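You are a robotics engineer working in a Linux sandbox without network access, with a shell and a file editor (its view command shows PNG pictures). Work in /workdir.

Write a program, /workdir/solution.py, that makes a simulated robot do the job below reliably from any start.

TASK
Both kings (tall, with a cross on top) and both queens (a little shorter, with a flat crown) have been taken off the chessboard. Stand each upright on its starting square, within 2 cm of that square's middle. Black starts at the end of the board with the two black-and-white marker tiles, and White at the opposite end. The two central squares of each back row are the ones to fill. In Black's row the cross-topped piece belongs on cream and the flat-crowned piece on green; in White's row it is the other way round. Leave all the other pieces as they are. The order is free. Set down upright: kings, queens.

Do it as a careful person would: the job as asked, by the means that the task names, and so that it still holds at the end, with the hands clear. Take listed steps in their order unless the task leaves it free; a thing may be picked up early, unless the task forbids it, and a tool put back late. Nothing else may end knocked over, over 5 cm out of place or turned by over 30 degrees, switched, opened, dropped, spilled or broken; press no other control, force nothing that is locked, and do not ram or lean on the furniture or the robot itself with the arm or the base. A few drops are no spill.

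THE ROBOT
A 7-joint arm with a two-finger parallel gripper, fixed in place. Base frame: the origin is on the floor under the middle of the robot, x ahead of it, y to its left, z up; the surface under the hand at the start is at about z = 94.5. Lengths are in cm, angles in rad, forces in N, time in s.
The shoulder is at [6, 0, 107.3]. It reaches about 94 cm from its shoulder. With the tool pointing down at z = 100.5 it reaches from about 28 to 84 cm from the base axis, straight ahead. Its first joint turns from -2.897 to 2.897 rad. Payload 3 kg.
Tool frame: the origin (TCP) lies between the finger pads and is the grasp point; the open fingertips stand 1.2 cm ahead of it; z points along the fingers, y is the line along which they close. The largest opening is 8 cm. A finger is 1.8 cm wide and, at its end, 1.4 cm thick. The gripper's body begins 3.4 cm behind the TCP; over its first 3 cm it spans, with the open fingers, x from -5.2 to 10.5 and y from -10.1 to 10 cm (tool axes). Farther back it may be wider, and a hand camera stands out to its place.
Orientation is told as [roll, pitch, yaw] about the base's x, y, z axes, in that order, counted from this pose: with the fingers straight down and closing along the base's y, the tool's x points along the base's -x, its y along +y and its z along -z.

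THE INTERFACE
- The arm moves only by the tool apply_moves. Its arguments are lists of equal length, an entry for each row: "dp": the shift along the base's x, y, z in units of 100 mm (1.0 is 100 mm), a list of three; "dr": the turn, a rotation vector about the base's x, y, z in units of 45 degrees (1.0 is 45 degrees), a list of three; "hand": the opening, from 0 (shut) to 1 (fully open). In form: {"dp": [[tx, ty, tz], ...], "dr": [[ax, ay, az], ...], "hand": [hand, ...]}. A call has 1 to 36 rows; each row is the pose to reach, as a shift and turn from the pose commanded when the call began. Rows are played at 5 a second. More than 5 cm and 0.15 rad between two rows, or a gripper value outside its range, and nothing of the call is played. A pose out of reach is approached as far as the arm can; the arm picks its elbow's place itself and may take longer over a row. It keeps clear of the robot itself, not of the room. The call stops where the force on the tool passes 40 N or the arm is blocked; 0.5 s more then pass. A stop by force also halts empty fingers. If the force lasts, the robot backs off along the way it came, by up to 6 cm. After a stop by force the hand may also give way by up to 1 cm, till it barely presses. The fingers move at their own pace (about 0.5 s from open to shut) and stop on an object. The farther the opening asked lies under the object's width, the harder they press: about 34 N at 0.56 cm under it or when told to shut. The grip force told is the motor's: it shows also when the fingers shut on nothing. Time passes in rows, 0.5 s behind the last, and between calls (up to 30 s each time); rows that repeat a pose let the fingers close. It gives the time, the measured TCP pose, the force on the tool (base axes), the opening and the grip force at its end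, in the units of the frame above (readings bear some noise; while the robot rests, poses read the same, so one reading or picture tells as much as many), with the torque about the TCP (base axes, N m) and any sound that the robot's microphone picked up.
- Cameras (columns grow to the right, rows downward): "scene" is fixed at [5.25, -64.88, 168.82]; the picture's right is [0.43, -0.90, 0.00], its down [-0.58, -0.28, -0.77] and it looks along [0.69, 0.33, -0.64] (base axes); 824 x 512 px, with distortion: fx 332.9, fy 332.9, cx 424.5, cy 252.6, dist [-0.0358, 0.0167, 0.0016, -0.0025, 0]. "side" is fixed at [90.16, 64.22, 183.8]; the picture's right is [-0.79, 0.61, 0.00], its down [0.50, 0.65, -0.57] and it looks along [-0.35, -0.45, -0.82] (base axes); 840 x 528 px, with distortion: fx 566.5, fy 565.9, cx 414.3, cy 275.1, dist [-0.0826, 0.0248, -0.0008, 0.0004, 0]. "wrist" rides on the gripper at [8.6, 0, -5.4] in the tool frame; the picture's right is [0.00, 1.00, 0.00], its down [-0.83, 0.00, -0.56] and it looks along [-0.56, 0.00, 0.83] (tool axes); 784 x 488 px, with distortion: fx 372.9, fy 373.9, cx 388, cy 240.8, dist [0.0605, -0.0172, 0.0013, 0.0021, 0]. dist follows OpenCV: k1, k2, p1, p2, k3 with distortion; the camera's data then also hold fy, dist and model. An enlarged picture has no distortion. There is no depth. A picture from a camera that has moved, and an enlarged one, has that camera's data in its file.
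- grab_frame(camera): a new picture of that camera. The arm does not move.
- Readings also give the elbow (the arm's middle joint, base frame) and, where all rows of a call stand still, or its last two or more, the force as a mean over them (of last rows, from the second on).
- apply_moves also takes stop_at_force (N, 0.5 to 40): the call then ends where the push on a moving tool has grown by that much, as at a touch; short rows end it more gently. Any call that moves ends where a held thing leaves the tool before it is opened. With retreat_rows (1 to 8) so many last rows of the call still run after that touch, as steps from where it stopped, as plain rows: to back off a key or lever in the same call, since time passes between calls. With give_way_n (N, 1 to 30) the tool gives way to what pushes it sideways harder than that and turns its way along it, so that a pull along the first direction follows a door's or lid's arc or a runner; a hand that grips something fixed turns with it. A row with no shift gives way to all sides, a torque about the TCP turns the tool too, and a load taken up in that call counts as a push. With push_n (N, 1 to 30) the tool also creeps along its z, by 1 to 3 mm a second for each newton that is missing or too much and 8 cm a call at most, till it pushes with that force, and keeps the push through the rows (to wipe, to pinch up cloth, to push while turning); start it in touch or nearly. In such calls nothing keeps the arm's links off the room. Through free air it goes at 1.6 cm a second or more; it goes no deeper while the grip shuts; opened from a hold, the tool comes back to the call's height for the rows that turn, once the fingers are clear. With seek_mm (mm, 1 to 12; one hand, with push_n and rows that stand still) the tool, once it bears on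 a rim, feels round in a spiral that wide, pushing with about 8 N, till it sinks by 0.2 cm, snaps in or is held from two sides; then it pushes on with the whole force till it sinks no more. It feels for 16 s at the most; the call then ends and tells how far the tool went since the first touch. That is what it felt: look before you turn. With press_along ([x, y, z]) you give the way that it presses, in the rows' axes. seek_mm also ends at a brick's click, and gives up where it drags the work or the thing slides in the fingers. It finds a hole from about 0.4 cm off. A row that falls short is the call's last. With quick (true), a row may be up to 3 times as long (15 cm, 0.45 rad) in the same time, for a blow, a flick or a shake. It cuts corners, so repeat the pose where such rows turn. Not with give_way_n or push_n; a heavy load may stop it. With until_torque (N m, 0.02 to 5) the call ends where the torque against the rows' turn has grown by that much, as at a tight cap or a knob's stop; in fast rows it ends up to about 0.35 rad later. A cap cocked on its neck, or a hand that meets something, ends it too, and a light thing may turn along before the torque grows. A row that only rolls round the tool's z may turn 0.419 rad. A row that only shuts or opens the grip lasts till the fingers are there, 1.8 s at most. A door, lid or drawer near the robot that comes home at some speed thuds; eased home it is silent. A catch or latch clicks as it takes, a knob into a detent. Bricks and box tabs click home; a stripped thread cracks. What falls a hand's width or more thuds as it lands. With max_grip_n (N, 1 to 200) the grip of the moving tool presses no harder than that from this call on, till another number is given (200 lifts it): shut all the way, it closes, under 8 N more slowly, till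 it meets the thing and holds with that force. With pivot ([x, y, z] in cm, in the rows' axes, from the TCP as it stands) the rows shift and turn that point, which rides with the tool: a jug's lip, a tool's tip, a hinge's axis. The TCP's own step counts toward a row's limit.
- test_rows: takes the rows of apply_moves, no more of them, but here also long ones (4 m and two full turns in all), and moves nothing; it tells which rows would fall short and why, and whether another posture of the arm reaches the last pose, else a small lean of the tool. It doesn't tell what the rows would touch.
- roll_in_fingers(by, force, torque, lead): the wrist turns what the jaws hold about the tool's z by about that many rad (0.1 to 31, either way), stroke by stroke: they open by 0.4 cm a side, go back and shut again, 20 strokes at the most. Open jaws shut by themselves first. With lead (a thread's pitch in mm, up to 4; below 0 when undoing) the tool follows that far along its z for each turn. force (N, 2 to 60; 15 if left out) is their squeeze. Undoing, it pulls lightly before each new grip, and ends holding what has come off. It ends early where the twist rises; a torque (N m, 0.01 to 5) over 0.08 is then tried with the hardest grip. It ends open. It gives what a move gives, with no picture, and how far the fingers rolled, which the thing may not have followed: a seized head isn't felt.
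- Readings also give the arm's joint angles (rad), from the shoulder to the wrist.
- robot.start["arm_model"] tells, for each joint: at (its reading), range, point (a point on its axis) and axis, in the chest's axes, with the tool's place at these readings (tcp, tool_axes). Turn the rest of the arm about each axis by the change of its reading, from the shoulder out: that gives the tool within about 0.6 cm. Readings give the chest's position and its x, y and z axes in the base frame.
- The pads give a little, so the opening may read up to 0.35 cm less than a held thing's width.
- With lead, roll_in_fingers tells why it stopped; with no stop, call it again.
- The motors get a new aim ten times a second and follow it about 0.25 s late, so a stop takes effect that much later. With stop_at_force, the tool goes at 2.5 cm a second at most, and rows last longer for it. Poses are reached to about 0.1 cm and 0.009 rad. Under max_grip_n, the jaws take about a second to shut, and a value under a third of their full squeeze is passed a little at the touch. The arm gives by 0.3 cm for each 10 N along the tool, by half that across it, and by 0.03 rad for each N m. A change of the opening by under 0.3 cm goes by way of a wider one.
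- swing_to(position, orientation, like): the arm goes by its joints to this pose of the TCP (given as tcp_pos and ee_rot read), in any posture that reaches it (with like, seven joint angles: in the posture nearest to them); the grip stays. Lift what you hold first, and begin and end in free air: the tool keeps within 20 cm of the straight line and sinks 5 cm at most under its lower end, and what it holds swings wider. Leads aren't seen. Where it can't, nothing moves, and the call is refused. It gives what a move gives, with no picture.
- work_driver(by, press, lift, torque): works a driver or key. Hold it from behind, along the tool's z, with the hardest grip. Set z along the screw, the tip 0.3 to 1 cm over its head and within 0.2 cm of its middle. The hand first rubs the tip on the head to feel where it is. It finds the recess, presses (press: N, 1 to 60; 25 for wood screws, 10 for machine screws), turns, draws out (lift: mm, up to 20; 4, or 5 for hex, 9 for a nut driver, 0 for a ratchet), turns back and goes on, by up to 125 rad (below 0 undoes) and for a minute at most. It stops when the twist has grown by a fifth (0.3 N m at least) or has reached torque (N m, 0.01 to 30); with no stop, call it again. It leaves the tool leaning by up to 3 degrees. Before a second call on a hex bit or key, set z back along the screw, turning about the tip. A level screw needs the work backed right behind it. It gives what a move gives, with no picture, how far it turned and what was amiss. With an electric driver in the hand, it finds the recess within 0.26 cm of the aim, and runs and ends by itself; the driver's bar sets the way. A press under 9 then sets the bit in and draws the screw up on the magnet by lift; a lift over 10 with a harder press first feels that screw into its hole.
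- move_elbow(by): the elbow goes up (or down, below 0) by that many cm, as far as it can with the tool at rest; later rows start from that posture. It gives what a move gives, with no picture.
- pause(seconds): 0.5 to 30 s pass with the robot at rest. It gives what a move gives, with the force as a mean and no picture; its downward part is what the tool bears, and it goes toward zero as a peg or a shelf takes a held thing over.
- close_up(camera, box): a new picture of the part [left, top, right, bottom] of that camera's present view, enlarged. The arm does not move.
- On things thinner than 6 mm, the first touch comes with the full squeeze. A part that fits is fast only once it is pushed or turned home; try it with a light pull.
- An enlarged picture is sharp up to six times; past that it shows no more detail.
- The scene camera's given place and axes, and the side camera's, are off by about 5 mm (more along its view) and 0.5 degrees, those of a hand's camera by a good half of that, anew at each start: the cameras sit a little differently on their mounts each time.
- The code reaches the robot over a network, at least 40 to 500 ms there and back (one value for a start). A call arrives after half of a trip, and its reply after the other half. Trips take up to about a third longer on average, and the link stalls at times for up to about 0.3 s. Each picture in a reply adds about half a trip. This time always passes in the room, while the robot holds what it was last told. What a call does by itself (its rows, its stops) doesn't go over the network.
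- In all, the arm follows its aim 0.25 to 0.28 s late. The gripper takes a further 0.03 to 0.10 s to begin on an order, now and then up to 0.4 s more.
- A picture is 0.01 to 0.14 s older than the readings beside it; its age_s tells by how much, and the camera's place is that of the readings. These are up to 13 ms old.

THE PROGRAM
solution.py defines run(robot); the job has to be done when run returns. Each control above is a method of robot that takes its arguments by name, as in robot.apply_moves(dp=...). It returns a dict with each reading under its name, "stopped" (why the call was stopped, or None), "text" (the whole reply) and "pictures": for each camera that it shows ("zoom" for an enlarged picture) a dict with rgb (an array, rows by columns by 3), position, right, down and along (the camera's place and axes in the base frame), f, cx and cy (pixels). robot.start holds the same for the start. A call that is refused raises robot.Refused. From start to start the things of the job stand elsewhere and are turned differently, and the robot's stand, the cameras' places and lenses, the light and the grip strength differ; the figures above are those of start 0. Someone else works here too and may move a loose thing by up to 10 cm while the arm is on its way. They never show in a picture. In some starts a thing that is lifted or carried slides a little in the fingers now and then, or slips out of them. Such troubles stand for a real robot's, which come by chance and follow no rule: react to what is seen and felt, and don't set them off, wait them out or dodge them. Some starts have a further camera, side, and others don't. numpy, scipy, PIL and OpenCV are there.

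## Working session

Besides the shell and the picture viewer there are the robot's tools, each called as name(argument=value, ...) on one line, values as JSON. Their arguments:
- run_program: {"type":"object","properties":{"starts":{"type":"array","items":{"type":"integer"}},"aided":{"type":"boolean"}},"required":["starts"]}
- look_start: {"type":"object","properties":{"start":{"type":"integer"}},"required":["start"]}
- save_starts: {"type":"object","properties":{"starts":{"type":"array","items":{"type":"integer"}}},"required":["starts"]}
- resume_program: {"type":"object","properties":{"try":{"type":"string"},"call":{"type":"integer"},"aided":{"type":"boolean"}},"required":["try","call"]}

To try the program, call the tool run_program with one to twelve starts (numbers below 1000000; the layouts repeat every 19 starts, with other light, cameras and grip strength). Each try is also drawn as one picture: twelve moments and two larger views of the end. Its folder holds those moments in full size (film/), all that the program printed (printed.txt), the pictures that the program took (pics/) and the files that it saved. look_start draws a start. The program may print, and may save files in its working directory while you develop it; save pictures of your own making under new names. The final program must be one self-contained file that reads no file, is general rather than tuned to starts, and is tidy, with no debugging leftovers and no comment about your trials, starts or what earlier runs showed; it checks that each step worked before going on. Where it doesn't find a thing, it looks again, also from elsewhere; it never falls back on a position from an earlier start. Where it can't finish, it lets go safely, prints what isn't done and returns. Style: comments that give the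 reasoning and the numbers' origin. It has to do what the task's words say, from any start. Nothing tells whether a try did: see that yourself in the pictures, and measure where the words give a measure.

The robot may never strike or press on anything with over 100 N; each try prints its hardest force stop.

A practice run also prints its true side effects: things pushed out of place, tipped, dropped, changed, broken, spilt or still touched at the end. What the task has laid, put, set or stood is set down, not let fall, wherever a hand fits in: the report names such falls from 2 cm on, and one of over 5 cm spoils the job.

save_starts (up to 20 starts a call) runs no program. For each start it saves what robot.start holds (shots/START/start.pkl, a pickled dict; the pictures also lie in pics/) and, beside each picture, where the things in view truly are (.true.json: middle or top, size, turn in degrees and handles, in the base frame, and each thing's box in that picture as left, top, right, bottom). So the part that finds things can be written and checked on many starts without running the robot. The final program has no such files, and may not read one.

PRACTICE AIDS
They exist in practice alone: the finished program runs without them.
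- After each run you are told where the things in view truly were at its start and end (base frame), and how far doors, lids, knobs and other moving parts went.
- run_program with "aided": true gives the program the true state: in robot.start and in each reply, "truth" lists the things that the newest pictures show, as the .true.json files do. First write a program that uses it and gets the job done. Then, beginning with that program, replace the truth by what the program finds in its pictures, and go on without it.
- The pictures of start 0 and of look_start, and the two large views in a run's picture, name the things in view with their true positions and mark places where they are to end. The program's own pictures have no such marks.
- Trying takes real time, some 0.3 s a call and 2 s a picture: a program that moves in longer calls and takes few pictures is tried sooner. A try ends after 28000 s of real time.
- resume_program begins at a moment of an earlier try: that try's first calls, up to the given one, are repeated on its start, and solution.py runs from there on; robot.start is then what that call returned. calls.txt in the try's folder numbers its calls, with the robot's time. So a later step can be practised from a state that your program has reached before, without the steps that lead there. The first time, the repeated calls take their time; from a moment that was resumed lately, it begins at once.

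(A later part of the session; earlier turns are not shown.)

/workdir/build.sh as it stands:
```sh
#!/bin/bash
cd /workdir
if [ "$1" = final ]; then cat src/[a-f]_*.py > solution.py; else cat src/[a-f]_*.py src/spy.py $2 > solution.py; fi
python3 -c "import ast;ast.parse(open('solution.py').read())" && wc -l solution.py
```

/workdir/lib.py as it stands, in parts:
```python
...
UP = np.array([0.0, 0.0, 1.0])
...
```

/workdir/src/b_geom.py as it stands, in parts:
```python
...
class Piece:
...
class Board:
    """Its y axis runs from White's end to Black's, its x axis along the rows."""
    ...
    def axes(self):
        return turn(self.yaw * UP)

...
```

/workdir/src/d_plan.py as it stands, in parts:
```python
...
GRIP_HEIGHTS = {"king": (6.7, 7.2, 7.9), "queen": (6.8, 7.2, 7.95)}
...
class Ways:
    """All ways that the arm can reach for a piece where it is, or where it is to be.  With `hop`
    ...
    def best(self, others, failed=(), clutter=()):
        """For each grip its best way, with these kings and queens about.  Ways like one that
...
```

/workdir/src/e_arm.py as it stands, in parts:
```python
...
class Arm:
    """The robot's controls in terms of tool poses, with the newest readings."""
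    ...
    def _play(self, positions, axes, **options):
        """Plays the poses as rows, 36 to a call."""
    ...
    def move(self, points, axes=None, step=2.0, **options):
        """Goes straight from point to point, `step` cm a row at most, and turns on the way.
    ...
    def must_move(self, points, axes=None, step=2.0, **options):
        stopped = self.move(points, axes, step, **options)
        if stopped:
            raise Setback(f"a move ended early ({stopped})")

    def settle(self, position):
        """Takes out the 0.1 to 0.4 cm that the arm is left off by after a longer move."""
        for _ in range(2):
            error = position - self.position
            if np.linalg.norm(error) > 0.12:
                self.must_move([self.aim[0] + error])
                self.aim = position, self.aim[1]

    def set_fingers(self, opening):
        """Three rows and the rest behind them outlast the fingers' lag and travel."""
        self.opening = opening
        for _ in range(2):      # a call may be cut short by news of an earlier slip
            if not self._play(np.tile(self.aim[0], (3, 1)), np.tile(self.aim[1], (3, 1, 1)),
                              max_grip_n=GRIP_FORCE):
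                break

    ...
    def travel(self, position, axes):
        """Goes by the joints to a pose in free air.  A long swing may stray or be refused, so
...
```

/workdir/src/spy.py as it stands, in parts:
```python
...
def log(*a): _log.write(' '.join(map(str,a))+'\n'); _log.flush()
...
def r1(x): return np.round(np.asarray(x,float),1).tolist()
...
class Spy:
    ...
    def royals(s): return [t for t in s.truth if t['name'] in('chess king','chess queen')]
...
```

run_program(starts=[1911,1913,1915,1918,1904,1905,1902,1907,1901,1908])

```text
start 1911: the program ran to its end; ended at 306 s after 149 calls; force stops 0; side effects: none; picture: runs/037_start1911/film.png
truly, at the start (base frame, cm): chess king middle [77.4, 9.5, 99.3], turned 175.0 degrees; square e8 top [73.3, 47.8, 98.1], turned 1.0 degrees; chess queen middle [81.0, -14.8, 98.8], turned -10.0 degrees; square d8 top [69.4, 47.7, 98.1], turned 1.0 degrees; chess king middle [83.8, -2.6, 99.3], turned -89.0 degrees; square e1 top [73.8, 20.3, 98.1], turned 1.0 degrees; chess queen middle [53.7, 0.7, 98.8], turned -92.0 degrees; square d1 top [69.9, 20.2, 98.1], turned 1.0 degrees
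truly, at the end (base frame, cm): chess king middle [73.3, 47.8, 102.9], turned -158.0 degrees; square e8 top [73.3, 47.8, 98.1], turned 1.0 degrees; chess queen middle [69.4, 47.7, 102.4], turned 70.0 degrees; square d8 top [69.4, 47.7, 98.1], turned 1.0 degrees; chess king middle [73.9, 20.2, 102.9], turned -131.0 degrees; square e1 top [73.8, 20.3, 98.1], turned 1.0 degrees; chess queen middle [69.9, 20.2, 102.4], turned -136.0 degrees; square d1 top [69.9, 20.2, 98.1], turned 1.0 degrees; chess knight middle [61.8, 20.2, 101.9], turned 150.0 degrees; chess bishop middle [66.1, 20.2, 102.0], turned -179.0 degrees; chess rook middle [58.1, 20.0, 101.7], turned -118.0 degrees; chess pawn middle [62.1, 24.0, 101.1], turned -176.0 degrees; chess pawn middle [65.9, 24.1, 101.1], turned -2.0 degrees; chess pawn middle [58.0, 24.1, 101.1], turned -74.0 degrees; chess bishop middle [77.7, 20.4, 102.0], turned 81.0 degrees; chess pawn middle [77.8, 24.3, 101.1], turned -169.0 degrees
truly, parts that move: top drawer slides from 0 (shut) to 300 (open) mm: 0 at the start, 0 to 0 on the way, 0 at the end; clock reset key slides from 0 (shut) to 2 (open) mm: -0 at the start, -0 to -0 on the way, -0 at the end; clock lever turns from -4 (shut) to 4 (open) degrees: -3.5 at the start, -3.5 to -3.5 on the way, -3.5 at the end; clock start key slides from 0 (shut) to 2 (open) mm: -0 at the start, -0 to -0 on the way, -0 at the end

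start 1913: the program ran to its end; ended at 324 s after 154 calls; force stops 0; side effects: none; picture: runs/037_start1913/film.png
truly, at the start (base frame, cm): chess king middle [98.1, -5.5, 99.3], turned 155.0 degrees; square e8 top [75.5, 52.8, 98.1], turned 1.0 degrees; chess queen middle [54.4, -0.1, 98.8], turned 91.0 degrees; square d8 top [71.6, 52.7, 98.1], turned 1.0 degrees; chess king middle [74.6, 2.2, 99.3], turned 126.0 degrees; square e1 top [76.0, 25.3, 98.1], turned 1.0 degrees; chess queen middle [51.1, 6.4, 98.8], turned 0.0 degrees; square d1 top [72.1, 25.2, 98.1], turned 1.0 degrees; chess rook middle [60.3, 25.0, 101.7], turned -118.0 degrees; chess pawn middle [60.2, 29.1, 101.1], turned -74.0 degrees; chess knight middle [64.0, 25.2, 101.9], turned 150.0 degrees; chess pawn middle [64.3, 29.0, 101.1], turned -176.0 degrees; chess bishop middle [68.3, 25.2, 102.0], turned -179.0 degrees; chess pawn middle [68.1, 29.1, 101.1], turned -2.0 degrees; chess pawn middle [67.9, 41.0, 101.1], turned -27.0 degrees
truly, at the end (base frame, cm): chess king middle [75.5, 52.7, 102.9], turned -151.0 degrees; square e8 top [75.5, 52.8, 98.1], turned 1.0 degrees; chess queen middle [71.6, 52.8, 102.4], turned 170.0 degrees; square d8 top [71.6, 52.7, 98.1], turned 1.0 degrees; chess king middle [76.0, 25.3, 102.9], turned -96.0 degrees; square e1 top [76.0, 25.3, 98.1], turned 1.0 degrees; chess queen middle [72.2, 25.2, 102.4], turned 118.0 degrees; square d1 top [72.1, 25.2, 98.1], turned 1.0 degrees; chess knight middle [64.0, 52.4, 101.9], turned -50.0 degrees; chess pawn middle [64.1, 48.6, 101.1], turned -156.0 degrees; chess pawn middle [67.9, 41.0, 101.1], turned -27.0 degrees; chess pawn middle [59.9, 48.5, 101.1], turned -16.0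 degrees; chess rook middle [59.7, 52.5, 101.7], turned 90.0 degrees; chess bishop middle [67.7, 52.7, 102.0], turned -37.0 degrees; chess pawn middle [71.8, 44.9, 101.1], turned -158.0 degrees; chess pawn middle [72.0, 37.1, 101.1], turned -26.0 degrees
truly, parts that move: top drawer slides from 0 (shut) to 300 (open) mm: 0 at the start, 0 to 0 on the way, 0 at the end; clock start key slides from 0 (shut) to 2 (open) mm: -0 at the start, -0 to -0 on the way, -0 at the end; clock lever turns from -4 (shut) to 4 (open) degrees: -3.5 at the start, -3.5 to -3.5 on the way, -3.5 at the end; clock reset key slides from 0 (shut) to 2 (open) mm: -0 at the start, -0 to -0 on the way, -0 at the end

start 1915: the program ran to its end; ended at 266 s after 138 calls; force stops 0; side effects: none; picture: runs/037_start1915/film.png
truly, at the start (base frame, cm): chess king middle [71.4, 28.6, 99.3], turned -76.0 degrees; square e8 top [57.2, -47.0, 98.1], turned 136.0 degrees; chess queen middle [72.9, 1.3, 98.8], turned -42.0 degrees; square d8 top [60.0, -49.7, 98.1], turned 136.0 degrees; chess king middle [76.2, 6.2, 99.3], turned -2.0 degrees; square e1 top [76.3, -27.2, 98.1], turned 136.0 degrees; chess queen middle [91.9, -21.2, 98.8], turned 135.0 degrees; square d1 top [79.1, -30.0, 98.1], turned 136.0 degrees; submit key middle [12.0, -39.9, 99.6], slid to -0.0 (shut 0.0, open 0.1); new game key middle [12.4, -39.4, 98.6], slid to -0.0 (shut 0.0, open 0.1); chess console middle [11.5, -44.8, 100.4], turned 137.0 degrees; stop box cable middle [22.6, -55.3, 97.4]; chess rook middle [48.8, -38.9, 101.7], turned -174.0 degrees; emergency stop button middle [24.0, -60.4, 99.9], slid to 0.0 (shut 0.0, open 0.6); chess knight middle [51.4, -41.4, 101.9],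 turned 100.0 degrees; network cable middle [15.6, -58.3, 97.9]
truly, at the end (base frame, cm): chess king middle [57.3, -46.6, 102.9], turned -62.0 degrees; square e8 top [57.2, -47.0, 98.1], turned 136.0 degrees; chess queen middle [60.5, -49.0, 102.4], turned -94.0 degrees; square d8 top [60.0, -49.7, 98.1], turned 136.0 degrees; chess king middle [76.2, -27.4, 102.9], turned 63.0 degrees; square e1 top [76.3, -27.2, 98.1], turned 136.0 degrees; chess queen middle [79.1, -30.1, 102.4], turned 86.0 degrees; square d1 top [79.1, -30.0, 98.1], turned 136.0 degrees; chess knight middle [67.9, -30.1, 101.9], turned -165.0 degrees; chess pawn middle [68.1, -35.6, 101.1], turned -167.0 degrees; chess pawn middle [70.6, -27.2, 101.1], turned -34.0 degrees; chess pawn middle [68.0, -24.6, 101.1], turned -135.0 degrees; chess pawn middle [70.8, -38.4, 101.1], turned 109.0 degrees; chess bishop middle [73.5, -24.6, 102.0], turned -144.0 degrees; chess pawn middle [65.1, -21.9, 101.1], turned 0.0 degrees; chess rook middle [67.9, -19.2, 101.7], turned 65.0 degrees
truly, parts that move: submit key slides from 0 (shut) to 1 (open) mm: -0 at the start, -0 to -0 on the way, -0 at the end; new game key slides from 0 (shut) to 1 (open) mm: -0 at the start, -0 to -0 on the way, -0 at the end; emergency stop button slides from 0 (shut) to 6 (open) mm: 0 at the start, 0 to 0 on the way, 0 at the end; console power button slides from 0 (shut) to 2 (open) mm: -0 at the start, -0 to -0 on the way, -0 at the end; clock lever turns from -4 (shut) to 4 (open) degrees: -3.5 at the start, -3.5 to -3.5 on the way, -3.5 at the end; clock start key slides from 0 (shut) to 2 (open) mm: -0 at the start, -0 to -0 on the way, -0 at the end; clock reset key slides from 0 (shut) to 2 (open) mm: -0 at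 the start, -0 to -0 on the way, -0 at the end

start 1918: the program ran to its end; ended at 305 s after 149 calls; force stops 0; side effects: none; picture: runs/037_start1918/film.png
truly, at the start (base frame, cm): chess king middle [89.8, 10.9, 99.3], turned 0.0 degrees; square e8 top [64.8, 56.6, 98.1], turned 1.0 degrees; chess queen middle [95.6, 4.8, 98.8], turned -145.0 degrees; square d8 top [60.9, 56.5, 98.1], turned 1.0 degrees; chess king middle [69.8, -4.7, 99.3], turned 81.0 degrees; square e1 top [65.3, 29.1, 98.1], turned 1.0 degrees; chess queen middle [40.6, 9.8, 98.8], turned 160.0 degrees; square d1 top [61.3, 29.0, 98.1], turned 1.0 degrees; chess rook middle [49.6, 28.8, 101.7], turned -118.0 degrees; chess pawn middle [49.5, 32.9, 101.1], turned -74.0 degrees; chess knight middle [53.2, 29.0, 101.9], turned 150.0 degrees; chess pawn middle [53.6, 32.8, 101.1], turned -176.0 degrees; chess bishop middle [57.5, 29.0, 102.0], turned -179.0 degrees; chess pawn middle [57.4, 32.9, 101.1], turned -2.0 degrees; chess pawn middle [57.2, 44.8, 101.1], turned -27.0 degrees; chess pawn middle [61.2, 40.9, 101.1], turned -26.0 degrees
truly, at the end (base frame, cm): chess king middle [64.8, 56.6, 102.9], turned 37.0 degrees; square e8 top [64.8, 56.6, 98.1], turned 1.0 degrees; chess queen middle [60.9, 56.5, 102.4], turned -86.0 degrees; square d8 top [60.9, 56.5, 98.1], turned 1.0 degrees; chess king middle [65.2, 29.0, 102.9], turned 52.0 degrees; square e1 top [65.3, 29.1, 98.1], turned 1.0 degrees; chess queen middle [61.1, 29.0, 102.4], turned 97.0 degrees; square d1 top [61.3, 29.0, 98.1], turned 1.0 degrees; chess pawn middle [57.2, 44.8, 101.1], turned -27.0 degrees; chess knight middle [53.3, 56.2, 101.9], turned -50.0 degrees; chess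 pawn middle [61.0, 48.7, 101.1], turned -158.0 degrees; chess pawn middle [53.3, 52.4, 101.1], turned -156.0 degrees; chess bishop middle [57.0, 56.5, 102.0], turned -37.0 degrees; chess pawn middle [49.2, 52.3, 101.1], turned -16.0 degrees; chess rook middle [49.0, 56.3, 101.7], turned 90.0 degrees; chess pawn middle [61.2, 40.9, 101.1], turned -26.0 degrees
truly, parts that move: top drawer slides from 0 (shut) to 300 (open) mm: 0 at the start, 0 to 0 on the way, 0 at the end; clock start key slides from 0 (shut) to 2 (open) mm: -0 at the start, -0 to -0 on the way, -0 at the end; clock lever turns from -4 (shut) to 4 (open) degrees: -3.5 at the start, -3.5 to -3.5 on the way, -3.5 at the end; clock reset key slides from 0 (shut) to 2 (open) mm: -0 at the start, -0 to -0 on the way, -0 at the end

start 1904: the program ran to its end; ended at 356 s after 155 calls; force stops 0; side effects: none; picture: runs/037_start1904/film.png
truly, at the start (base frame, cm): chess king middle [65.9, -58.9, 99.3], turned 161.0 degrees; square e8 top [80.3, -19.8, 98.1], turned -44.0 degrees; chess queen middle [61.3, -68.9, 98.8], turned 48.0 degrees; square d8 top [77.5, -17.1, 98.1], turned -44.0 degrees; chess king middle [32.5, -27.3, 99.3], turned 131.0 degrees; square e1 top [61.3, -39.6, 98.1], turned -44.0 degrees; chess queen middle [15.3, -32.0, 98.8], turned -66.0 degrees; square d1 top [58.4, -36.8, 98.1], turned -44.0 degrees; chess rook middle [50.0, -28.7, 101.7], turned -163.0 degrees; chess knight middle [52.7, -31.2, 101.9], turned 105.0 degrees; chess bishop middle [55.7, -34.2, 102.0], turned 136.0 degrees; chess pawn middle [52.7, -25.8, 101.1], turned -119.0 degrees; chess pawn middle [55.6, -28.7, 101.1], turned 139.0 degrees; chess pawn middle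 [58.4, -31.3, 101.1], turned -47.0 degrees; chess bishop middle [64.1, -42.2, 102.0], turned 36.0 degrees
truly, at the end (base frame, cm): chess king middle [80.3, -19.7, 102.9], turned -140.0 degrees; square e8 top [80.3, -19.8, 98.1], turned -44.0 degrees; chess queen middle [77.5, -17.1, 102.4], turned -170.0 degrees; square d8 top [77.5, -17.1, 98.1], turned -44.0 degrees; chess king middle [61.1, -39.5, 102.9], turned 96.0 degrees; square e1 top [61.3, -39.6, 98.1], turned -44.0 degrees; chess queen middle [58.4, -36.9, 102.4], turned -88.0 degrees; square d1 top [58.4, -36.8, 98.1], turned -44.0 degrees; chess knight middle [71.9, -11.9, 101.9], turned -95.0 degrees; chess rook middle [69.0, -8.8, 101.7], turned 45.0 degrees; chess pawn middle [66.3, -11.7, 101.1], turned -61.0 degrees; chess pawn middle [69.3, -14.6, 101.1], turned 159.0 degrees; chess bishop middle [74.8, -14.3, 102.0], turned -82.0 degrees; chess pawn middle [66.6, -22.8, 101.1], turned -72.0 degrees; chess pawn middle [72.1, -22.7, 101.1], turned 157.0 degrees; chess pawn middle [77.5, -22.6, 101.1], turned -132.0 degrees
truly, parts that move: clock lever turns from -4 (shut) to 4 (open) degrees: -3.5 at the start, -3.5 to -3.5 on the way, -3.5 at the end; clock start key slides from 0 (shut) to 2 (open) mm: -0 at the start, -0 to -0 on the way, -0 at the end; clock reset key slides from 0 (shut) to 2 (open) mm: -0 at the start, -0 to -0 on the way, -0 at the end

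start 1905: the program ran to its end; ended at 1332 s after 623 calls; force stops 0; side effects: black king tipped; chess king was let fall 3 cm into its place; picture: runs/037_start1905/film.png
truly, at the start (base frame, cm): chess king middle [57.2, -63.8, 99.3], turned 147.0 degrees; square e8 top [81.5, -13.9, 98.1], turned -44.0 degrees; chess queen middle [68.8, -54.3, 98.8], turned 59.0 degrees; square d8 top [78.7, -11.2, 98.1], turned -44.0 degrees; chess king middle [24.2, -36.9, 99.3], turned -65.0 degrees; square e1 top [62.5, -33.7, 98.1], turned -44.0 degrees; chess queen middle [29.8, -28.9, 98.8], turned -137.0 degrees; square d1 top [59.6, -31.0, 98.1], turned -44.0 degrees; chess rook middle [51.2, -22.8, 101.7], turned -163.0 degrees; chess pawn middle [53.9, -19.9, 101.1], turned -119.0 degrees; chess knight middle [53.9, -25.3, 101.9], turned 105.0 degrees; chess pawn middle [56.8, -22.8, 101.1], turned 139.0 degrees; chess bishop middle [56.9, -28.3, 102.0], turned 136.0 degrees; chess pawn middle [59.6, -25.4, 101.1], turned -47.0 degrees; chess pawn middle [67.5, -5.9, 101.1], turned -61.0 degrees; chess pawn middle [67.8, -16.9, 101.1], turned -72.0 degrees
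truly, at the end (base frame, cm): chess king middle [57.2, -38.2, 97.3], turned 8.0 degrees; square e8 top [81.5, -13.9, 98.1], turned -44.0 degrees; chess queen middle [78.7, -11.2, 102.4], turned -166.0 degrees; square d8 top [78.7, -11.2, 98.1], turned -44.0 degrees; chess king middle [62.4, -34.1, 103.0], turned -97.0 degrees; square e1 top [62.5, -33.7, 98.1], turned -44.0 degrees; chess queen middle [59.6, -30.9, 102.4], turned 169.0 degrees; square d1 top [59.6, -31.0, 98.1], turned -44.0 degrees; chess knight middle [53.9, -25.3, 101.9], turned 105.0 degrees; chess rook middle [51.2, -22.8, 101.7], turned -163.0 degrees; chess bishop middle [56.9, -28.3, 102.0], turned 136.0 degrees; chess pawn middle [53.9, -19.9, 101.1], turned -119.0 degrees; chess pawn middle [56.8, -22.8, 101.1], turned 139.0 degrees; chess pawn middle [59.6, -25.4, 101.1], turned -47.0 degrees; chess bishop middle [65.3, -36.4, 102.0], turned 36.0 degrees; chess pawn middle [67.9, -22.5, 101.1], turned -71.0 degrees
truly, parts that move: top drawer slides from 0 (shut) to 300 (open) mm: 0 at the start, 0 to 0 on the way, 0 at the end; clock start key slides from 0 (shut) to 2 (open) mm: -0 at the start, -0 to -0 on the way, -0 at the end; clock lever turns from -4 (shut) to 4 (open) degrees: -3.5 at the start, -3.5 to -3.5 on the way, -3.5 at the end; clock reset key slides from 0 (shut) to 2 (open) mm: -0 at the start, -0 to -0 on the way, -0 at the end; pendant start key slides from 0 (shut) to 1 (open) mm: -0 at the start, -0 to -0 on the way, -0 at the end; emergency stop button slides from 0 (shut) to 6 (open) mm: 0 at the start, 0 to 0 on the way, 0 at the end
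Setback: a swing ended early (the held thing left the tool; the commanded pose is now the measured one).
Setback: a move ended early (stopped in row 11: the held thing left the tool; the commanded pose is now the measured one).
Not done: the black king wasn't found.

start 1902: the program ran to its end; ended at 699 s after 347 calls; force stops 0; side effects: black king tipped; picture: runs/037_start1902/film.png
truly, at the start (base frame, cm): chess king middle [99.6, 3.6, 99.3], turned -89.0 degrees; square e8 top [49.3, 42.8, 98.1], turned 1.0 degrees; chess queen middle [92.5, 4.5, 98.8], turned -35.0 degrees; square d8 top [45.4, 42.7, 98.1], turned 1.0 degrees; chess king middle [59.0, -21.8, 99.3], turned -81.0 degrees; square e1 top [49.8, 15.3, 98.1], turned 1.0 degrees; chess queen middle [61.6, -16.1, 98.8], turned -173.0 degrees; square d1 top [45.9, 15.2, 98.1], turned 1.0 degrees; chess bishop middle [53.7, 15.4, 102.0], turned 81.0 degrees; chess bishop middle [42.1, 15.2, 102.0], turned -179.0 degrees; chess knight middle [37.8, 15.2, 101.9], turned 150.0 degrees; chess rook middle [61.4, 15.5, 101.7], turned -70.0 degrees; chess pawn middle [53.8, 19.3, 101.1], turned -169.0 degrees; chess rook middle [34.1, 15.0, 101.7], turned -118.0 degrees; chess pawn middle [41.9, 19.1, 101.1], turned -2.0 degrees; chess pawn middle [57.5, 19.3, 101.1], turned 90.0 degrees
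truly, at the end (base frame, cm): chess king middle [80.4, 16.5, 96.9], turned 161.0 degrees; square e8 top [49.3, 42.8, 98.1], turned 1.0 degrees; chess queen middle [45.4, 42.6, 102.4], turned 90.0 degrees; square d8 top [45.4, 42.7, 98.1], turned 1.0 degrees; chess king middle [49.8, 15.1, 102.9], turned -99.0 degrees; square e1 top [49.8, 15.3, 98.1], turned 1.0 degrees; chess queen middle [45.6, 15.3, 102.4], turned 149.0 degrees; square d1 top [45.9, 15.2, 98.1], turned 1.0 degrees; chess knight middle [37.8, 15.2, 101.9], turned 150.0 degrees; chess bishop middle [42.1, 15.2, 102.0], turned -179.0 degrees; chess rook middle [34.1, 15.0, 101.7], turned -118.0 degrees; chess pawn middle [41.9, 19.1, 101.1], turned -2.0 degrees; chess pawn middle [38.1, 19.0, 101.1], turned -176.0 degrees; chess pawn middle [34.0, 19.1, 101.1], turned -74.0 degrees; chess bishop middle [53.7, 15.4, 102.0], turned 81.0 degrees; chess pawn middle [53.8, 19.3, 101.1], turned -169.0 degrees
truly, parts that move: top drawer slides from 0 (shut) to 300 (open) mm: 0 at the start, 0 to 0 on the way, 0 at the end; clock lever turns from -4 (shut) to 4 (open) degrees: -3.5 at the start, -3.5 to -3.5 on the way, -3.5 at the end; clock start key slides from 0 (shut) to 2 (open) mm: -0 at the start, -0 to -0 on the way, -0 at the end; clock reset key slides from 0 (shut) to 2 (open) mm: -0 at the start, -0 to -0 on the way, -0 at the end; middle drawer slides from 0 (shut) to 300 (open) mm: 0 at the start, 0 to 0 on the way, 0 at the end; emergency stop button slides from 0 (shut) to 6 (open) mm: 0 at the start, 0 to 0 on the way, 0 at the end; pendant start key slides from 0 (shut) to 1 (open) mm: -0 at the start, -0 to -0 on the way, -0 at the end
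Setback: a swing ended early (the held thing left the tool; the commanded pose is now the measured one).
Not done: the black king wasn't found.

start 1907: the program ran to its end; ended at 516 s after 218 calls; force stops 0; side effects: none; picture: runs/037_start1907/film.png
truly, at the start (base frame, cm): chess king middle [97.0, -2.3, 99.3], turned -60.0 degrees; square e8 top [54.5, 52.8, 98.1], turned 1.0 degrees; chess queen middle [74.0, 10.0, 98.8], turned 0.0 degrees; square d8 top [50.6, 52.7, 98.1], turned 1.0 degrees; chess king middle [41.4, 1.8, 99.3], turned -99.0 degrees; square e1 top [55.0, 25.3, 98.1], turned 1.0 degrees; chess queen middle [28.0, 12.3, 98.8], turned -106.0 degrees; square d1 top [51.1, 25.2, 98.1], turned 1.0 degrees
truly, at the end (base frame, cm): chess king middle [54.5, 52.8, 102.9], turned 30.0 degrees; square e8 top [54.5, 52.8, 98.1], turned 1.0 degrees; chess queen middle [50.9, 52.8, 102.4], turned 132.0 degrees; square d8 top [50.6, 52.7, 98.1], turned 1.0 degrees; chess king middle [54.9, 25.2, 102.9], turned -138.0 degrees; square e1 top [55.0, 25.3, 98.1], turned 1.0 degrees; chess queen middle [51.2, 25.4, 102.4], turned 67.0 degrees; square d1 top [51.1, 25.2, 98.1], turned 1.0 degrees; chess knight middle [43.0, 25.2, 101.9], turned 150.0 degrees; chess rook middle [39.3, 25.0, 101.7], turned -118.0 degrees; chess bishop middle [47.3, 25.2, 102.0], turned -179.0 degrees; chess pawn middle [43.3, 29.0, 101.1], turned -176.0 degrees; chess pawn middle [39.2, 29.1, 101.1], turned -74.0 degrees; chess pawn middle [47.1, 29.1, 101.1], turned -2.0 degrees; chess bishop middle [58.9, 25.4, 102.0], turned 81.0 degrees; chess pawn middle [51.0, 37.1, 101.1], turned -26.0 degrees
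truly, parts that move: top drawer slides from 0 (shut) to 300 (open) mm: 0 at the start, 0 to 0 on the way, 0 at the end; clock start key slides from 0 (shut) to 2 (open) mm: -0 at the start, -0 to -0 on the way, -0 at the end; clock reset key slides from 0 (shut) to 2 (open) mm: -0 at the start, -0 to -0 on the way, -0 at the end; clock lever turns from -4 (shut) to 4 (open) degrees: -3.5 at the start, -3.5 to -3.5 on the way, -3.5 at the end
Setback: the white queen slipped out.

start 1901: the program ran to its end; ended at 353 s after 171 calls; force stops 0; side effects: none; picture: runs/037_start1901/film.png
truly, at the start (base frame, cm): chess king middle [96.2, -7.1, 99.3], turned 94.0 degrees; square e8 top [55.6, 52.8, 98.1], turned 1.0 degrees; chess queen middle [79.3, -0.8, 98.8], turned 68.0 degrees; square d8 top [51.7, 52.7, 98.1], turned 1.0 degrees; chess king middle [68.4, 1.8, 99.3], turned 110.0 degrees; square e1 top [56.1, 25.3, 98.1], turned 1.0 degrees; chess queen middle [32.9, -6.2, 98.8], turned 88.0 degrees; square d1 top [52.2, 25.2, 98.1], turned 1.0 degrees; chess pawn middle [40.3, 29.1, 101.1], turned -74.0 degrees; chess rook middle [40.4, 25.0, 101.7], turned -118.0 degrees; chess knight middle [44.1, 25.2, 101.9], turned 150.0 degrees; chess pawn middle [44.4, 29.0, 101.1], turned -176.0 degrees; chess pawn middle [40.0, 48.5, 101.1], turned -16.0 degrees; chess rook middle [39.8, 52.5, 101.7], turned 90.0 degrees; chess pawn middle [48.2, 29.1, 101.1], turned -2.0 degrees; chess pawn middle [48.0, 41.0, 101.1], turned -27.0 degrees
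truly, at the end (base frame, cm): chess king middle [55.6, 52.9, 102.9], turned 135.0 degrees; square e8 top [55.6, 52.8, 98.1], turned 1.0 degrees; chess queen middle [51.8, 52.7, 102.4], turned -151.0 degrees; square d8 top [51.7, 52.7, 98.1], turned 1.0 degrees; chess king middle [56.0, 25.3, 102.9], turned 75.0 degrees; square e1 top [56.1, 25.3, 98.1], turned 1.0 degrees; chess queen middle [52.1, 25.3, 102.4], turned 50.0 degrees; square d1 top [52.2, 25.2, 98.1], turned 1.0 degrees; chess knight middle [44.1, 25.2, 101.9], turned 150.0 degrees; chess bishop middle [48.4, 25.2, 102.0], turned -179.0 degrees; chess rook middle [40.4, 25.0, 101.7], turned -118.0 degrees; chess pawn middle [48.2, 29.1, 101.1], turned -2.0 degrees; chess pawn middle [44.4, 29.0, 101.1], turned -176.0 degrees; chess bishop middle [60.0, 25.4, 102.0], turned 81.0 degrees; chess pawn middle [40.3, 29.1, 101.1], turned -74.0 degrees; chess pawn middle [60.1, 29.3, 101.1], turned -169.0 degrees
truly, parts that move: clock start key slides from 0 (shut) to 2 (open) mm: -0 at the start, -0 to -0 on the way, -0 at the end; clock reset key slides from 0 (shut) to 2 (open) mm: -0 at the start, -0 to -0 on the way, -0 at the end; clock lever turns from -4 (shut) to 4 (open) degrees: -3.5 at the start, -3.5 to -3.5 on the way, -3.5 at the end

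start 1908: the program ran to its end; ended at 335 s after 161 calls; force stops 0; side effects: none; picture: runs/037_start1908/film.png
truly, at the start (base frame, cm): chess king middle [61.3, -60.3, 99.3], turned 56.0 degrees; square e8 top [75.1, -7.5, 98.1], turned -44.0 degrees; chess queen middle [70.9, -61.1, 98.8], turned 131.0 degrees; square d8 top [72.3, -4.8, 98.1], turned -44.0 degrees; chess king middle [52.2, -52.9, 99.3], turned 144.0 degrees; square e1 top [56.0, -27.3, 98.1], turned -44.0 degrees; chess queen middle [24.0, -48.4, 98.8], turned -28.0 degrees; square d1 top [53.2, -24.5, 98.1], turned -44.0 degrees; chess bishop middle [50.5, -21.9, 102.0], turned 136.0 degrees; chess knight middle [47.4, -18.9, 101.9], turned 105.0 degrees; chess rook middle [44.7, -16.4, 101.7], turned -163.0 degrees; chess bishop middle [58.8, -29.9, 102.0], turned 36.0 degrees; top drawer middle [21.7, -47.9, 80.8], slid to 0.0 (shut 0.0, open 30.0); chess pawn middle [53.2, -19.0, 101.1], turned -47.0 degrees; chess pawn middle [50.4, -16.4, 101.1], turned 139.0 degrees; chess rook middle [64.4, -35.3, 101.7], turned -115.0 degrees
truly, at the end (base frame, cm): chess king middle [75.0, -7.6, 102.9], turned 49.0 degrees; square e8 top [75.1, -7.5, 98.1], turned -44.0 degrees; chess queen middle [72.3, -4.9, 102.4], turned -152.0 degrees; square d8 top [72.3, -4.8, 98.1], turned -44.0 degrees; chess king middle [56.0, -27.2, 102.9], turned 104.0 degrees; square e1 top [56.0, -27.3, 98.1], turned -44.0 degrees; chess queen middle [53.1, -24.5, 102.4], turned -45.0 degrees; square d1 top [53.2, -24.5, 98.1], turned -44.0 degrees; chess knight middle [47.4, -18.9, 101.9], turned 105.0 degrees; chess rook middle [44.7, -16.4, 101.7], turned -163.0 degrees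; chess bishop middle [50.5, -21.9, 102.0], turned 136.0 degrees; chess pawn middle [50.4, -16.4, 101.1], turned 139.0 degrees; chess pawn middle [47.5, -13.4, 101.1], turned -119.0 degrees; chess pawn middle [53.2, -19.0, 101.1], turned -47.0 degrees; chess bishop middle [58.8, -29.9, 102.0], turned 36.0 degrees; chess pawn middle [61.7, -27.3, 101.1], turned 146.0 degrees
truly, parts that move: top drawer slides from 0 (shut) to 300 (open) mm: 0 at the start, 0 to 0 on the way, 0 at the end; middle drawer slides from 0 (shut) to 300 (open) mm: 0 at the start, 0 to 0 on the way, 0 at the end; clock lever turns from -4 (shut) to 4 (open) degrees: -3.5 at the start, -3.5 to -3.5 on the way, -3.5 at the end; clock start key slides from 0 (shut) to 2 (open) mm: -0 at the start, -0 to -0 on the way, -0 at the end; clock reset key slides from 0 (shut) to 2 (open) mm: -0 at the start, -0 to -0 on the way, -0 at the end
```

View /workdir/runs/037_start1902/film.png

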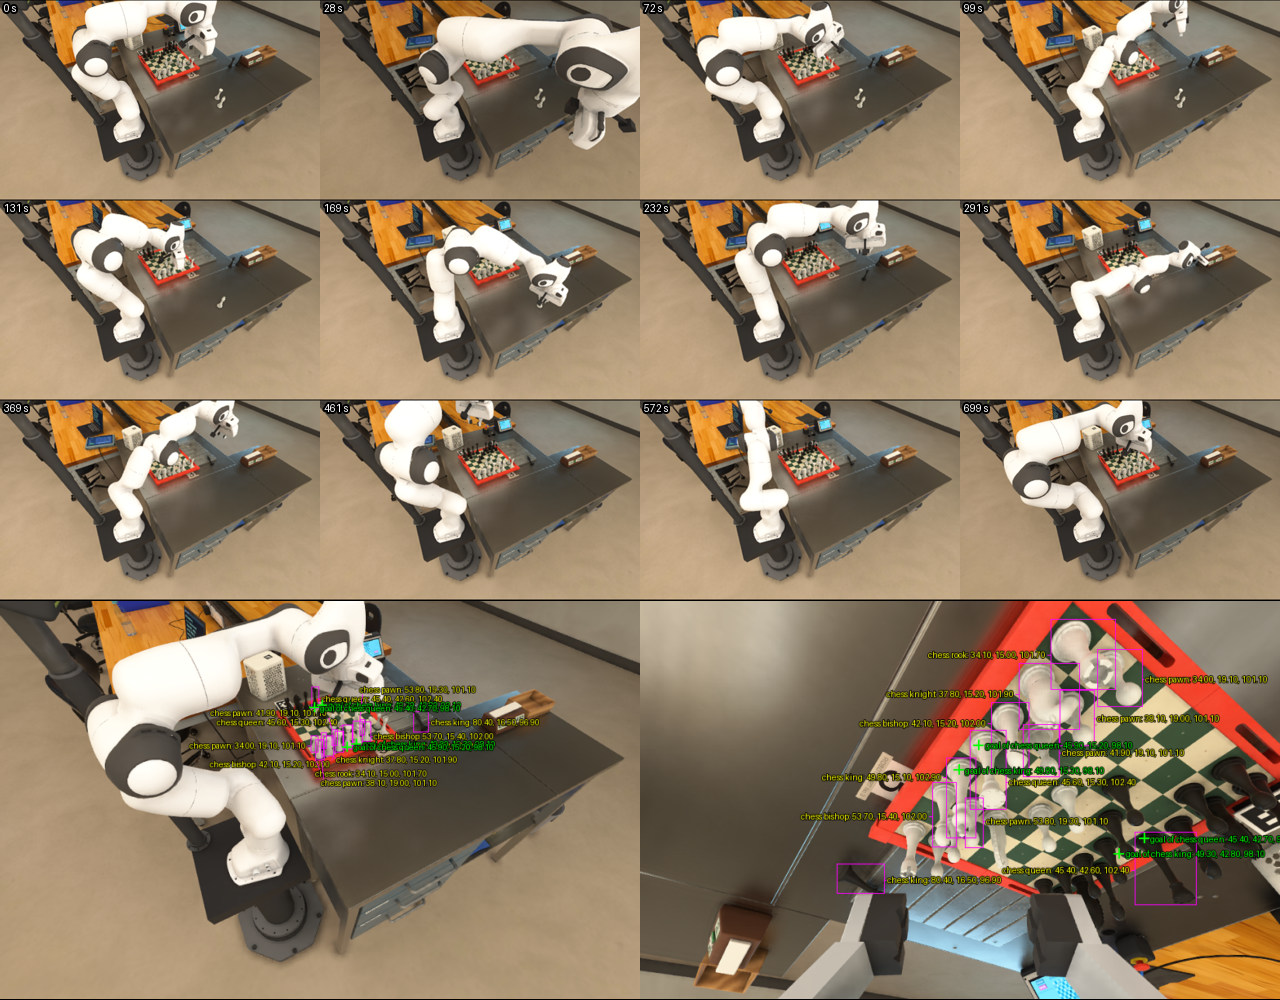

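View /workdir/runs/037_start1905/film.png

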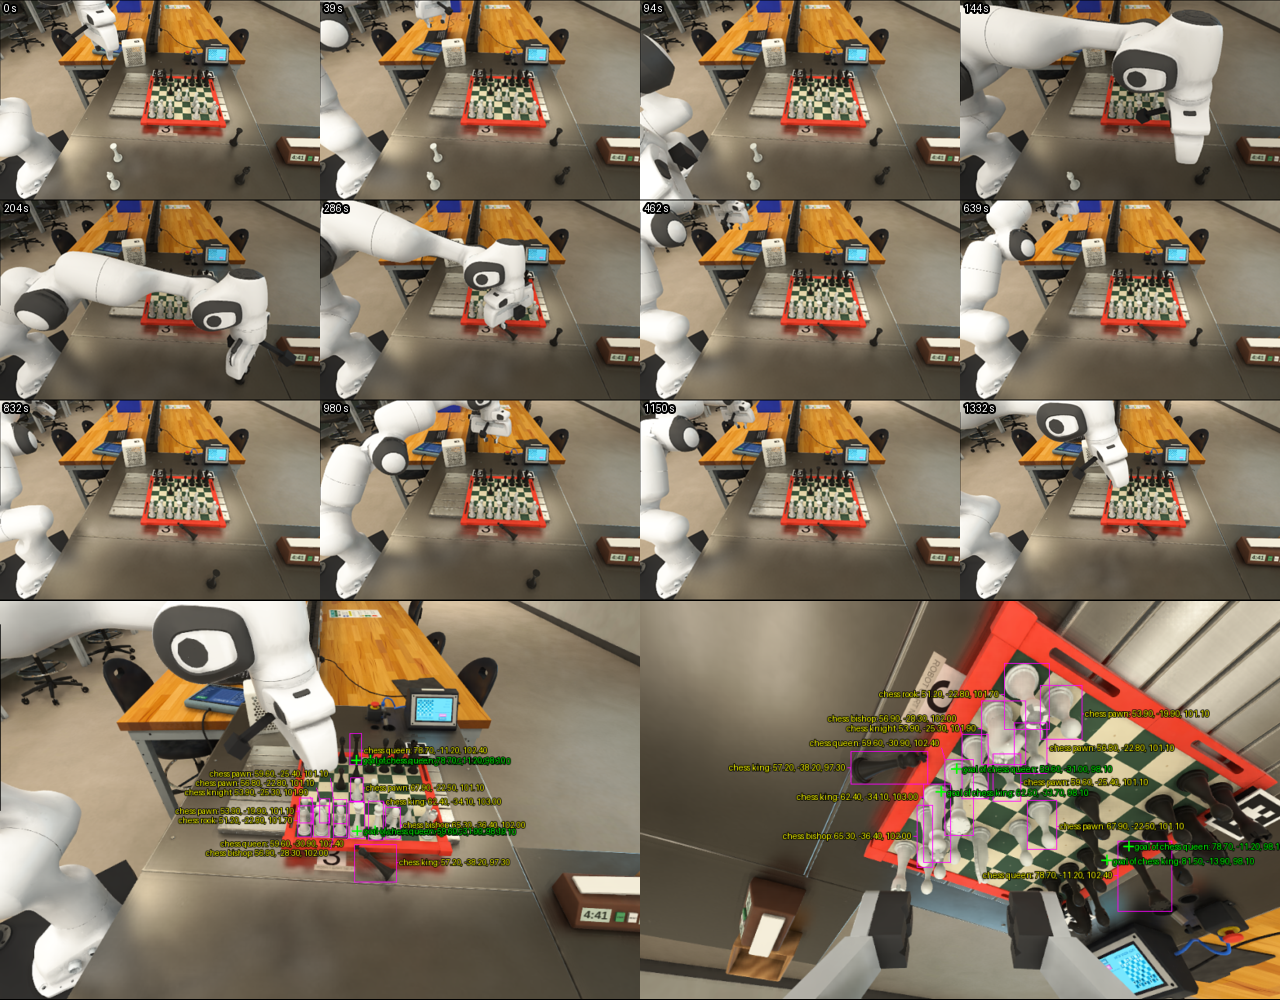

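```bash
cd /workdir; for d in runs/01[4-9]_* runs/02[0-5]_*; do n=$(grep -c TRIAL $d/log.txt 2>/dev/null); [ "${n:-0}" -gt 0 ] && echo "$d $n lost $(grep TRIAL $d/log.txt | grep -c LOST) $(grep TRIAL $d/log.txt | awk '{print $3,$4,$5,$6,$7}' | sort | uniq -c | awk '{printf "%s×%s%s%s%s%s; ",$1,substr($2,1,1),$3,$4,$5,$6}' | cut -c1-230)"; done; grep -h TRIAL runs/017_start20/log.txt | grep king | head -8 | cut -c1-250
```

```text
runs/017_start20 9 lost 4 1×k[6.7,0.0]F6t=141.8; 1×k[6.7,0.0]F6t=190.6; 1×k[6.7,0.0]F6t=220.8; 1×k[6.7,0.0]F6t=60.4; 1×k[6.7,40.0]F6t=1.2; 1×k[6.7,40.0]F6t=117.8; 1×q[7.2,0.0]F6t=36.8; 1×q[7.2,10.0]F6t=173.9; 1×q[7.2,10.0]F6t=89.3; 
runs/017_start34 16 lost 0 1×k[6.7,0.0]F6t=1.3; 1×k[6.7,0.0]F6t=124.2; 1×k[6.7,0.0]F6t=189.5; 1×k[6.7,0.0]F6t=252.6; 1×k[6.7,0.0]F6t=317.6; 1×k[6.7,0.0]F6t=382.6; 1×k[6.7,0.0]F6t=448.9; 1×k[6.7,0.0]F6t=61.6; 1×q[7.2,0.0]F6t=158.5; 1×q[7.2,0.0]F6t=285.6; 1×q
runs/018_start20 14 lost 0 2×k[6.7,0.0]F200slow; 3×k[6.7,0.0]F200swing; 2×k[6.7,0.0]F200vert; 2×q[6.5,0.0]F200slow; 3×q[6.5,0.0]F200swing; 2×q[6.5,0.0]F200vert; 
runs/021_start20 13 lost 4 3×k[6.7,10.0]F200swing; 10×q[6.8,10.0]F200swing; 
runs/022_start20 11 lost 0 10×k[6.7,0.0]F200swing; 1×q[6.8,0.0]F200swing; 
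runs/025_start20 18 lost 0 9×k[6.7,0.0]F12swing; 9×q[6.8,0.0]F12swing; 
TRIAL 0 king [6.7, 40.0] F6 t=1.2 | shut ff7.5 w1.67 [-1.1, 0.0, 1.4] t1 | high w1.67 [-1.1, 0.0, 1.3] t1 | far w1.67 [-1.1, -0.0, 1.4] t1 | back w1.66 [-1.1, 0.0, 1.5] t3 | touch w1.66 [-1.1, -0.0, 1.5] t2
TRIAL 2 king [6.7, 0.0] F6 t=60.4 | shut ff7.2 w1.7 [-0.1, 0.0, 1.7] t1 | high w1.7 [-0.0, 0.1, 1.8] t1 | far w1.7 [0.0, 0.0, 1.7] t1 | back w1.7 [-0.0, 0.1, 1.8] t1 | touch w1.7 [0.0, 0.1, 1.8] t1
TRIAL 0 king [6.7, 40.0] F6 t=117.8 | shut ff7.0 w1.66 [-1.1, -0.0, 1.3] t0 | high w1.66 [-1.2, 0.0, 1.4] t0 | SETBACK a swing ended early (the held thing left | LOST moved [-9.4, -23.4, -93.3] tilt 95
TRIAL 2 king [6.7, 0.0] F6 t=141.8 | shut ff7.3 w1.71 [0.0, 0.0, 1.8] t0 | high w1.71 [0.1, 0.0, 1.9] t0 | far w1.71 [-0.0, 0.1, 1.9] t0 | back w1.71 [-0.0, -0.0, 1.9] t0 | touch w1.71 [0.0, -0.0, 1.8] t0
TRIAL 2 king [6.7, 0.0] F6 t=190.6 | shut ff6.9 w1.69 [-0.1, -0.0, 1.8] t1 | high w1.69 [-0.0, 0.0, 1.9] t1 | far w1.69 [-0.1, -0.0, 1.8] t1 | back w1.68 [-0.0, 0.0, 1.9] t2 | touch w1.69 [0.2, 0.0, 2.2] t0
TRIAL 2 king [6.7, 0.0] F6 t=220.8 | shut ff6.4 w1.66 [0.1, 0.0, 1.8] t1 | high w1.66 [0.1, 0.0, 1.8] t1 | far w1.66 [0.1, -0.0, 1.8] t1 | back w1.67 [0.0, 0.2, 1.9] t5 | touch w1.67 [-0.0, 0.2, 1.8] t5
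```

```bash
cd /workdir && awk '$2>=270 && $2<=350 {printf "%s:%s:%s ", $1,$2,substr($4,1,1)} END{print ""}' runs/037_start1902/calls.txt
cat > src/x_watch.py <<'EOF'
# Holds each piece just above the table, moves it to and fro, and logs how it sits in the fingers.
CASES=[(0,12),(0,30),(0,12),(0,30)]
def run(real):
    robot=Spy(real); arm=Arm(robot)
    arm.move([np.r_[arm.position[:2],130]],step=4)
    def true(i): return robot.royals()[i]
    def piece(i):
        t=true(i)
        return None if t['tilt']>10 or abs(t['centre'][2]-99)>1 else Piece('',t['name'][6:],np.r_[t['centre'][:2],94.5])
    sq=[t for t in robot.truth if t['name'].startswith('square')]
    board=Board(np.mean([t['top'] for t in sq],0),np.radians(sq[0]['yaw']))
    def st(i): t=true(i); return np.r_[(t['centre']-arm.position)@arm.axes,t['tilt']/10,arm.width*5]
    for lean,F in CASES:
      for i in range(4):
        p=piece(i)
        if p is None: continue
        others=[q for j in range(4) if j!=i and (q:=piece(j))]
        ways=Ways(p,board,[(GRIP_HEIGHTS[p.kind][0],lean)]).best(others)
        if not ways: continue
        way=max(ways.values(),key=lambda w:w.worth); globals()['GRIP_FORCE']=F
        out=[f"{p.kind} l{lean} F{F}"]
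        try:
            arm.travel(way.path[0],way.axes); arm.opening=4.0
            arm.must_move(way.path[1:],way.axes); arm.settle(way.path[3]); arm.set_fingers(0)
            old=st(i); t0=robot.last['time']; out.append(f"w{arm.width}")
            for k in range(24):
                stop=arm._play((way.path[3]+(4+6*(1-np.cos(k*np.pi/4))/2)*UP)[None] if k else (way.path[3]+3*UP)[None],way.axes[None])
                new=st(i)
                if np.abs(new-old).max()>0.27: out.append(f"{robot.last['time']-t0:.1f}s d{r1((new-old)[:3])} t{true(i)['tilt']} w{arm.width}"); old=new
                if stop or not arm.holding: out.append('OUT'); break
            else: arm.move([way.path[3]+3*UP],step=1.5); arm.move([way.path[3]-1.2*UP],step=0.2,stop_at_force=3)
            arm.set_fingers(4); arm.move([way.path[1],way.path[0]],step=2)
        except Setback as s: out.append('SETBACK')
        log('TRIAL',' | '.join(out))
EOF
./build.sh dev src/x_watch.py
```

```text
130:272.6:s 131:272.8:g 132:276.1:s 133:276.3:g 134:280.7:s 135:282.8:s 136:284.9:s 137:286.8:a 138:286.9:g 139:290.4:a 140:291.3:a 141:292.5:a 142:295.4:a 143:305.4:a 144:308.6:a 145:310.1:a 146:313.5:a 147:317.7:s 148:317.9:g 149:321.4:s 150:323.2:a 151:323.4:g 152:326.7:a 153:327.6:a 154:330.4:a 155:333.5:a 156:335.8:s 157:337.2:a 158:339.0:s 159:339.1:g 160:342.2:s 161:342.4:g 162:345.9:s 163:346.0:g 
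1535 solution.py
```

run_program(starts=[1905,3], aided=true)

```text
start 1905: the program ran to its end; ended at 317 s after 253 calls; force stops 0; side effects: none; picture: runs/038_start1905/film.png
truly, at the start (base frame, cm): chess king middle [57.2, -63.8, 99.3], turned 147.0 degrees; square e8 top [81.5, -13.9, 98.1], turned -44.0 degrees; chess queen middle [68.8, -54.3, 98.8], turned 59.0 degrees; square d8 top [78.7, -11.2, 98.1], turned -44.0 degrees; chess king middle [24.2, -36.9, 99.3], turned -65.0 degrees; square e1 top [62.5, -33.7, 98.1], turned -44.0 degrees; chess queen middle [29.8, -28.9, 98.8], turned -137.0 degrees; square d1 top [59.6, -31.0, 98.1], turned -44.0 degrees; chess rook middle [51.2, -22.8, 101.7], turned -163.0 degrees; chess pawn middle [53.9, -19.9, 101.1], turned -119.0 degrees; chess knight middle [53.9, -25.3, 101.9], turned 105.0 degrees; chess pawn middle [56.8, -22.8, 101.1], turned 139.0 degrees; chess bishop middle [56.9, -28.3, 102.0], turned 136.0 degrees; chess pawn middle [59.6, -25.4, 101.1], turned -47.0 degrees; chess pawn middle [67.5, -5.9, 101.1], turned -61.0 degrees; chess pawn middle [67.8, -16.9, 101.1], turned -72.0 degrees
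truly, at the end (base frame, cm): chess king middle [57.2, -63.8, 99.3], turned 147.0 degrees; square e8 top [81.5, -13.9, 98.1], turned -44.0 degrees; chess queen middle [68.8, -54.3, 98.8], turned 59.0 degrees; square d8 top [78.7, -11.2, 98.1], turned -44.0 degrees; chess king middle [24.0, -37.1, 99.3], turned -66.0 degrees; square e1 top [62.5, -33.7, 98.1], turned -44.0 degrees; chess queen middle [29.8, -29.0, 98.8], turned -140.0 degrees; square d1 top [59.6, -31.0, 98.1], turned -44.0 degrees; chess rook middle [51.2, -22.8, 101.7], turned -163.0 degrees; chess knight middle [53.9, -25.3, 101.9], turned 105.0 degrees; chess pawn middle [53.9, -19.9, 101.1], turned -119.0 degrees; chess bishop middle [56.9, -28.3, 102.0], turned 136.0 degrees; chess pawn middle [56.8, -22.8, 101.1], turned 139.0 degrees; chess pawn middle [59.6, -25.4, 101.1], turned -47.0 degrees; chess bishop middle [65.3, -36.4, 102.0], turned 36.0 degrees; chess pawn middle [67.9, -22.5, 101.1], turned -71.0 degrees

start 3: the program ran to its end; ended at 585 s after 513 calls; force stops 0; side effects: none; picture: runs/038_start3/film.png
truly, at the start (base frame, cm): chess king middle [75.5, -7.0, 99.3], turned 91.0 degrees; square e8 top [50.1, 47.8, 98.1], turned 1.0 degrees; chess queen middle [67.8, -17.1, 98.8], turned 123.0 degrees; square d8 top [46.2, 47.7, 98.1], turned 1.0 degrees; chess king middle [65.8, 4.2, 99.3], turned -89.0 degrees; square e1 top [50.6, 20.3, 98.1], turned 1.0 degrees; chess queen middle [35.3, -14.7, 98.8], turned -142.0 degrees; square d1 top [46.7, 20.2, 98.1], turned 1.0 degrees
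truly, at the end (base frame, cm): chess king middle [75.4, -6.9, 99.3], turned 86.0 degrees; square e8 top [50.1, 47.8, 98.1], turned 1.0 degrees; chess queen middle [68.0, -17.0, 98.8], turned 132.0 degrees; square d8 top [46.2, 47.7, 98.1], turned 1.0 degrees; chess king middle [65.9, 4.1, 99.3], turned -101.0 degrees; square e1 top [50.6, 20.3, 98.1], turned 1.0 degrees; chess queen middle [35.3, -14.7, 98.8], turned -140.0 degrees; square d1 top [46.7, 20.2, 98.1], turned 1.0 degrees; chess rook middle [34.9, 20.0, 101.7], turned -118.0 degrees; chess knight middle [38.6, 20.2, 101.9], turned 150.0 degrees; chess bishop middle [42.9, 20.2, 102.0], turned -179.0 degrees; chess pawn middle [34.8, 24.1, 101.1], turned -74.0 degrees; chess pawn middle [38.9, 24.0, 101.1], turned -176.0 degrees; chess pawn middle [42.7, 24.1, 101.1], turned -2.0 degrees; chess bishop middle [54.5, 20.4, 102.0], turned 81.0 degrees
truly, parts that move: clock start key slides from 0 (shut) to 2 (open) mm: -0 at the start, -0 to -0 on the way, -0 at the end; clock lever turns from -4 (shut) to 4 (open) degrees: -3.5 at the start, -3.5 to -3.5 on the way, -3.5 at the end; top drawer slides from 0 (shut) to 300 (open) mm: 0 at the start, 0 to 0 on the way, 0 at the end; clock reset key slides from 0 (shut) to 2 (open) mm: -0 at the start, -0 to -0 on the way, -0 at the end
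```

```bash
cd /workdir && for d in runs/038_*; do echo $d; grep TRIAL $d/log.txt | cut -c7-260; done
```

```text
runs/038_start1905
king l0 F12 | w1.68
queen l0 F12 | w1.43
king l0 F30 | w1.6
queen l0 F30 | w1.43 | 1.0s d[-0.0, -0.1, -0.0] t0 w1.51 | 1.9s d[0.1, 0.1, 0.0] t0 w1.43
king l0 F12 | w1.66
queen l0 F12 | w1.39 | 0.9s d[0.0, -0.0, 0.0] t0 w1.53 | 1.9s d[-0.0, -0.0, 0.1] t0 w1.47
king l0 F30 | w1.59
queen l0 F30 | w1.39
runs/038_start3
king l0 F12 | w1.66 | 12.5s d[0.1, -0.0, 0.1] t3 w1.68 | 13.8s d[-0.1, -0.1, -0.1] t6 w1.68
queen l0 F12 | w1.49
king l0 F12 | w1.67
queen l0 F12 | w1.46
king l0 F30 | w1.59 | 7.6s d[-0.0, -0.0, 0.3] t0 w1.71 | 8.4s d[-0.0, -0.0, -0.1] t0 w1.64
queen l0 F30 | w1.42
king l0 F30 | w1.62
queen l0 F30 | w1.36
king l0 F12 | w1.65 | 2.6s d[-0.0, 0.1, -0.0] t5 w1.7
queen l0 F12 | w1.43
king l0 F12 | w1.67 | 8.9s d[0.1, -0.0, 0.4] t1 w1.73 | 10.3s d[0.4, 0.0, -0.1] t0 w1.64
queen l0 F12 | w1.44
king l0 F30 | w1.62
queen l0 F30 | w1.34
king l0 F30 | w1.62
queen l0 F30 | w1.37
```

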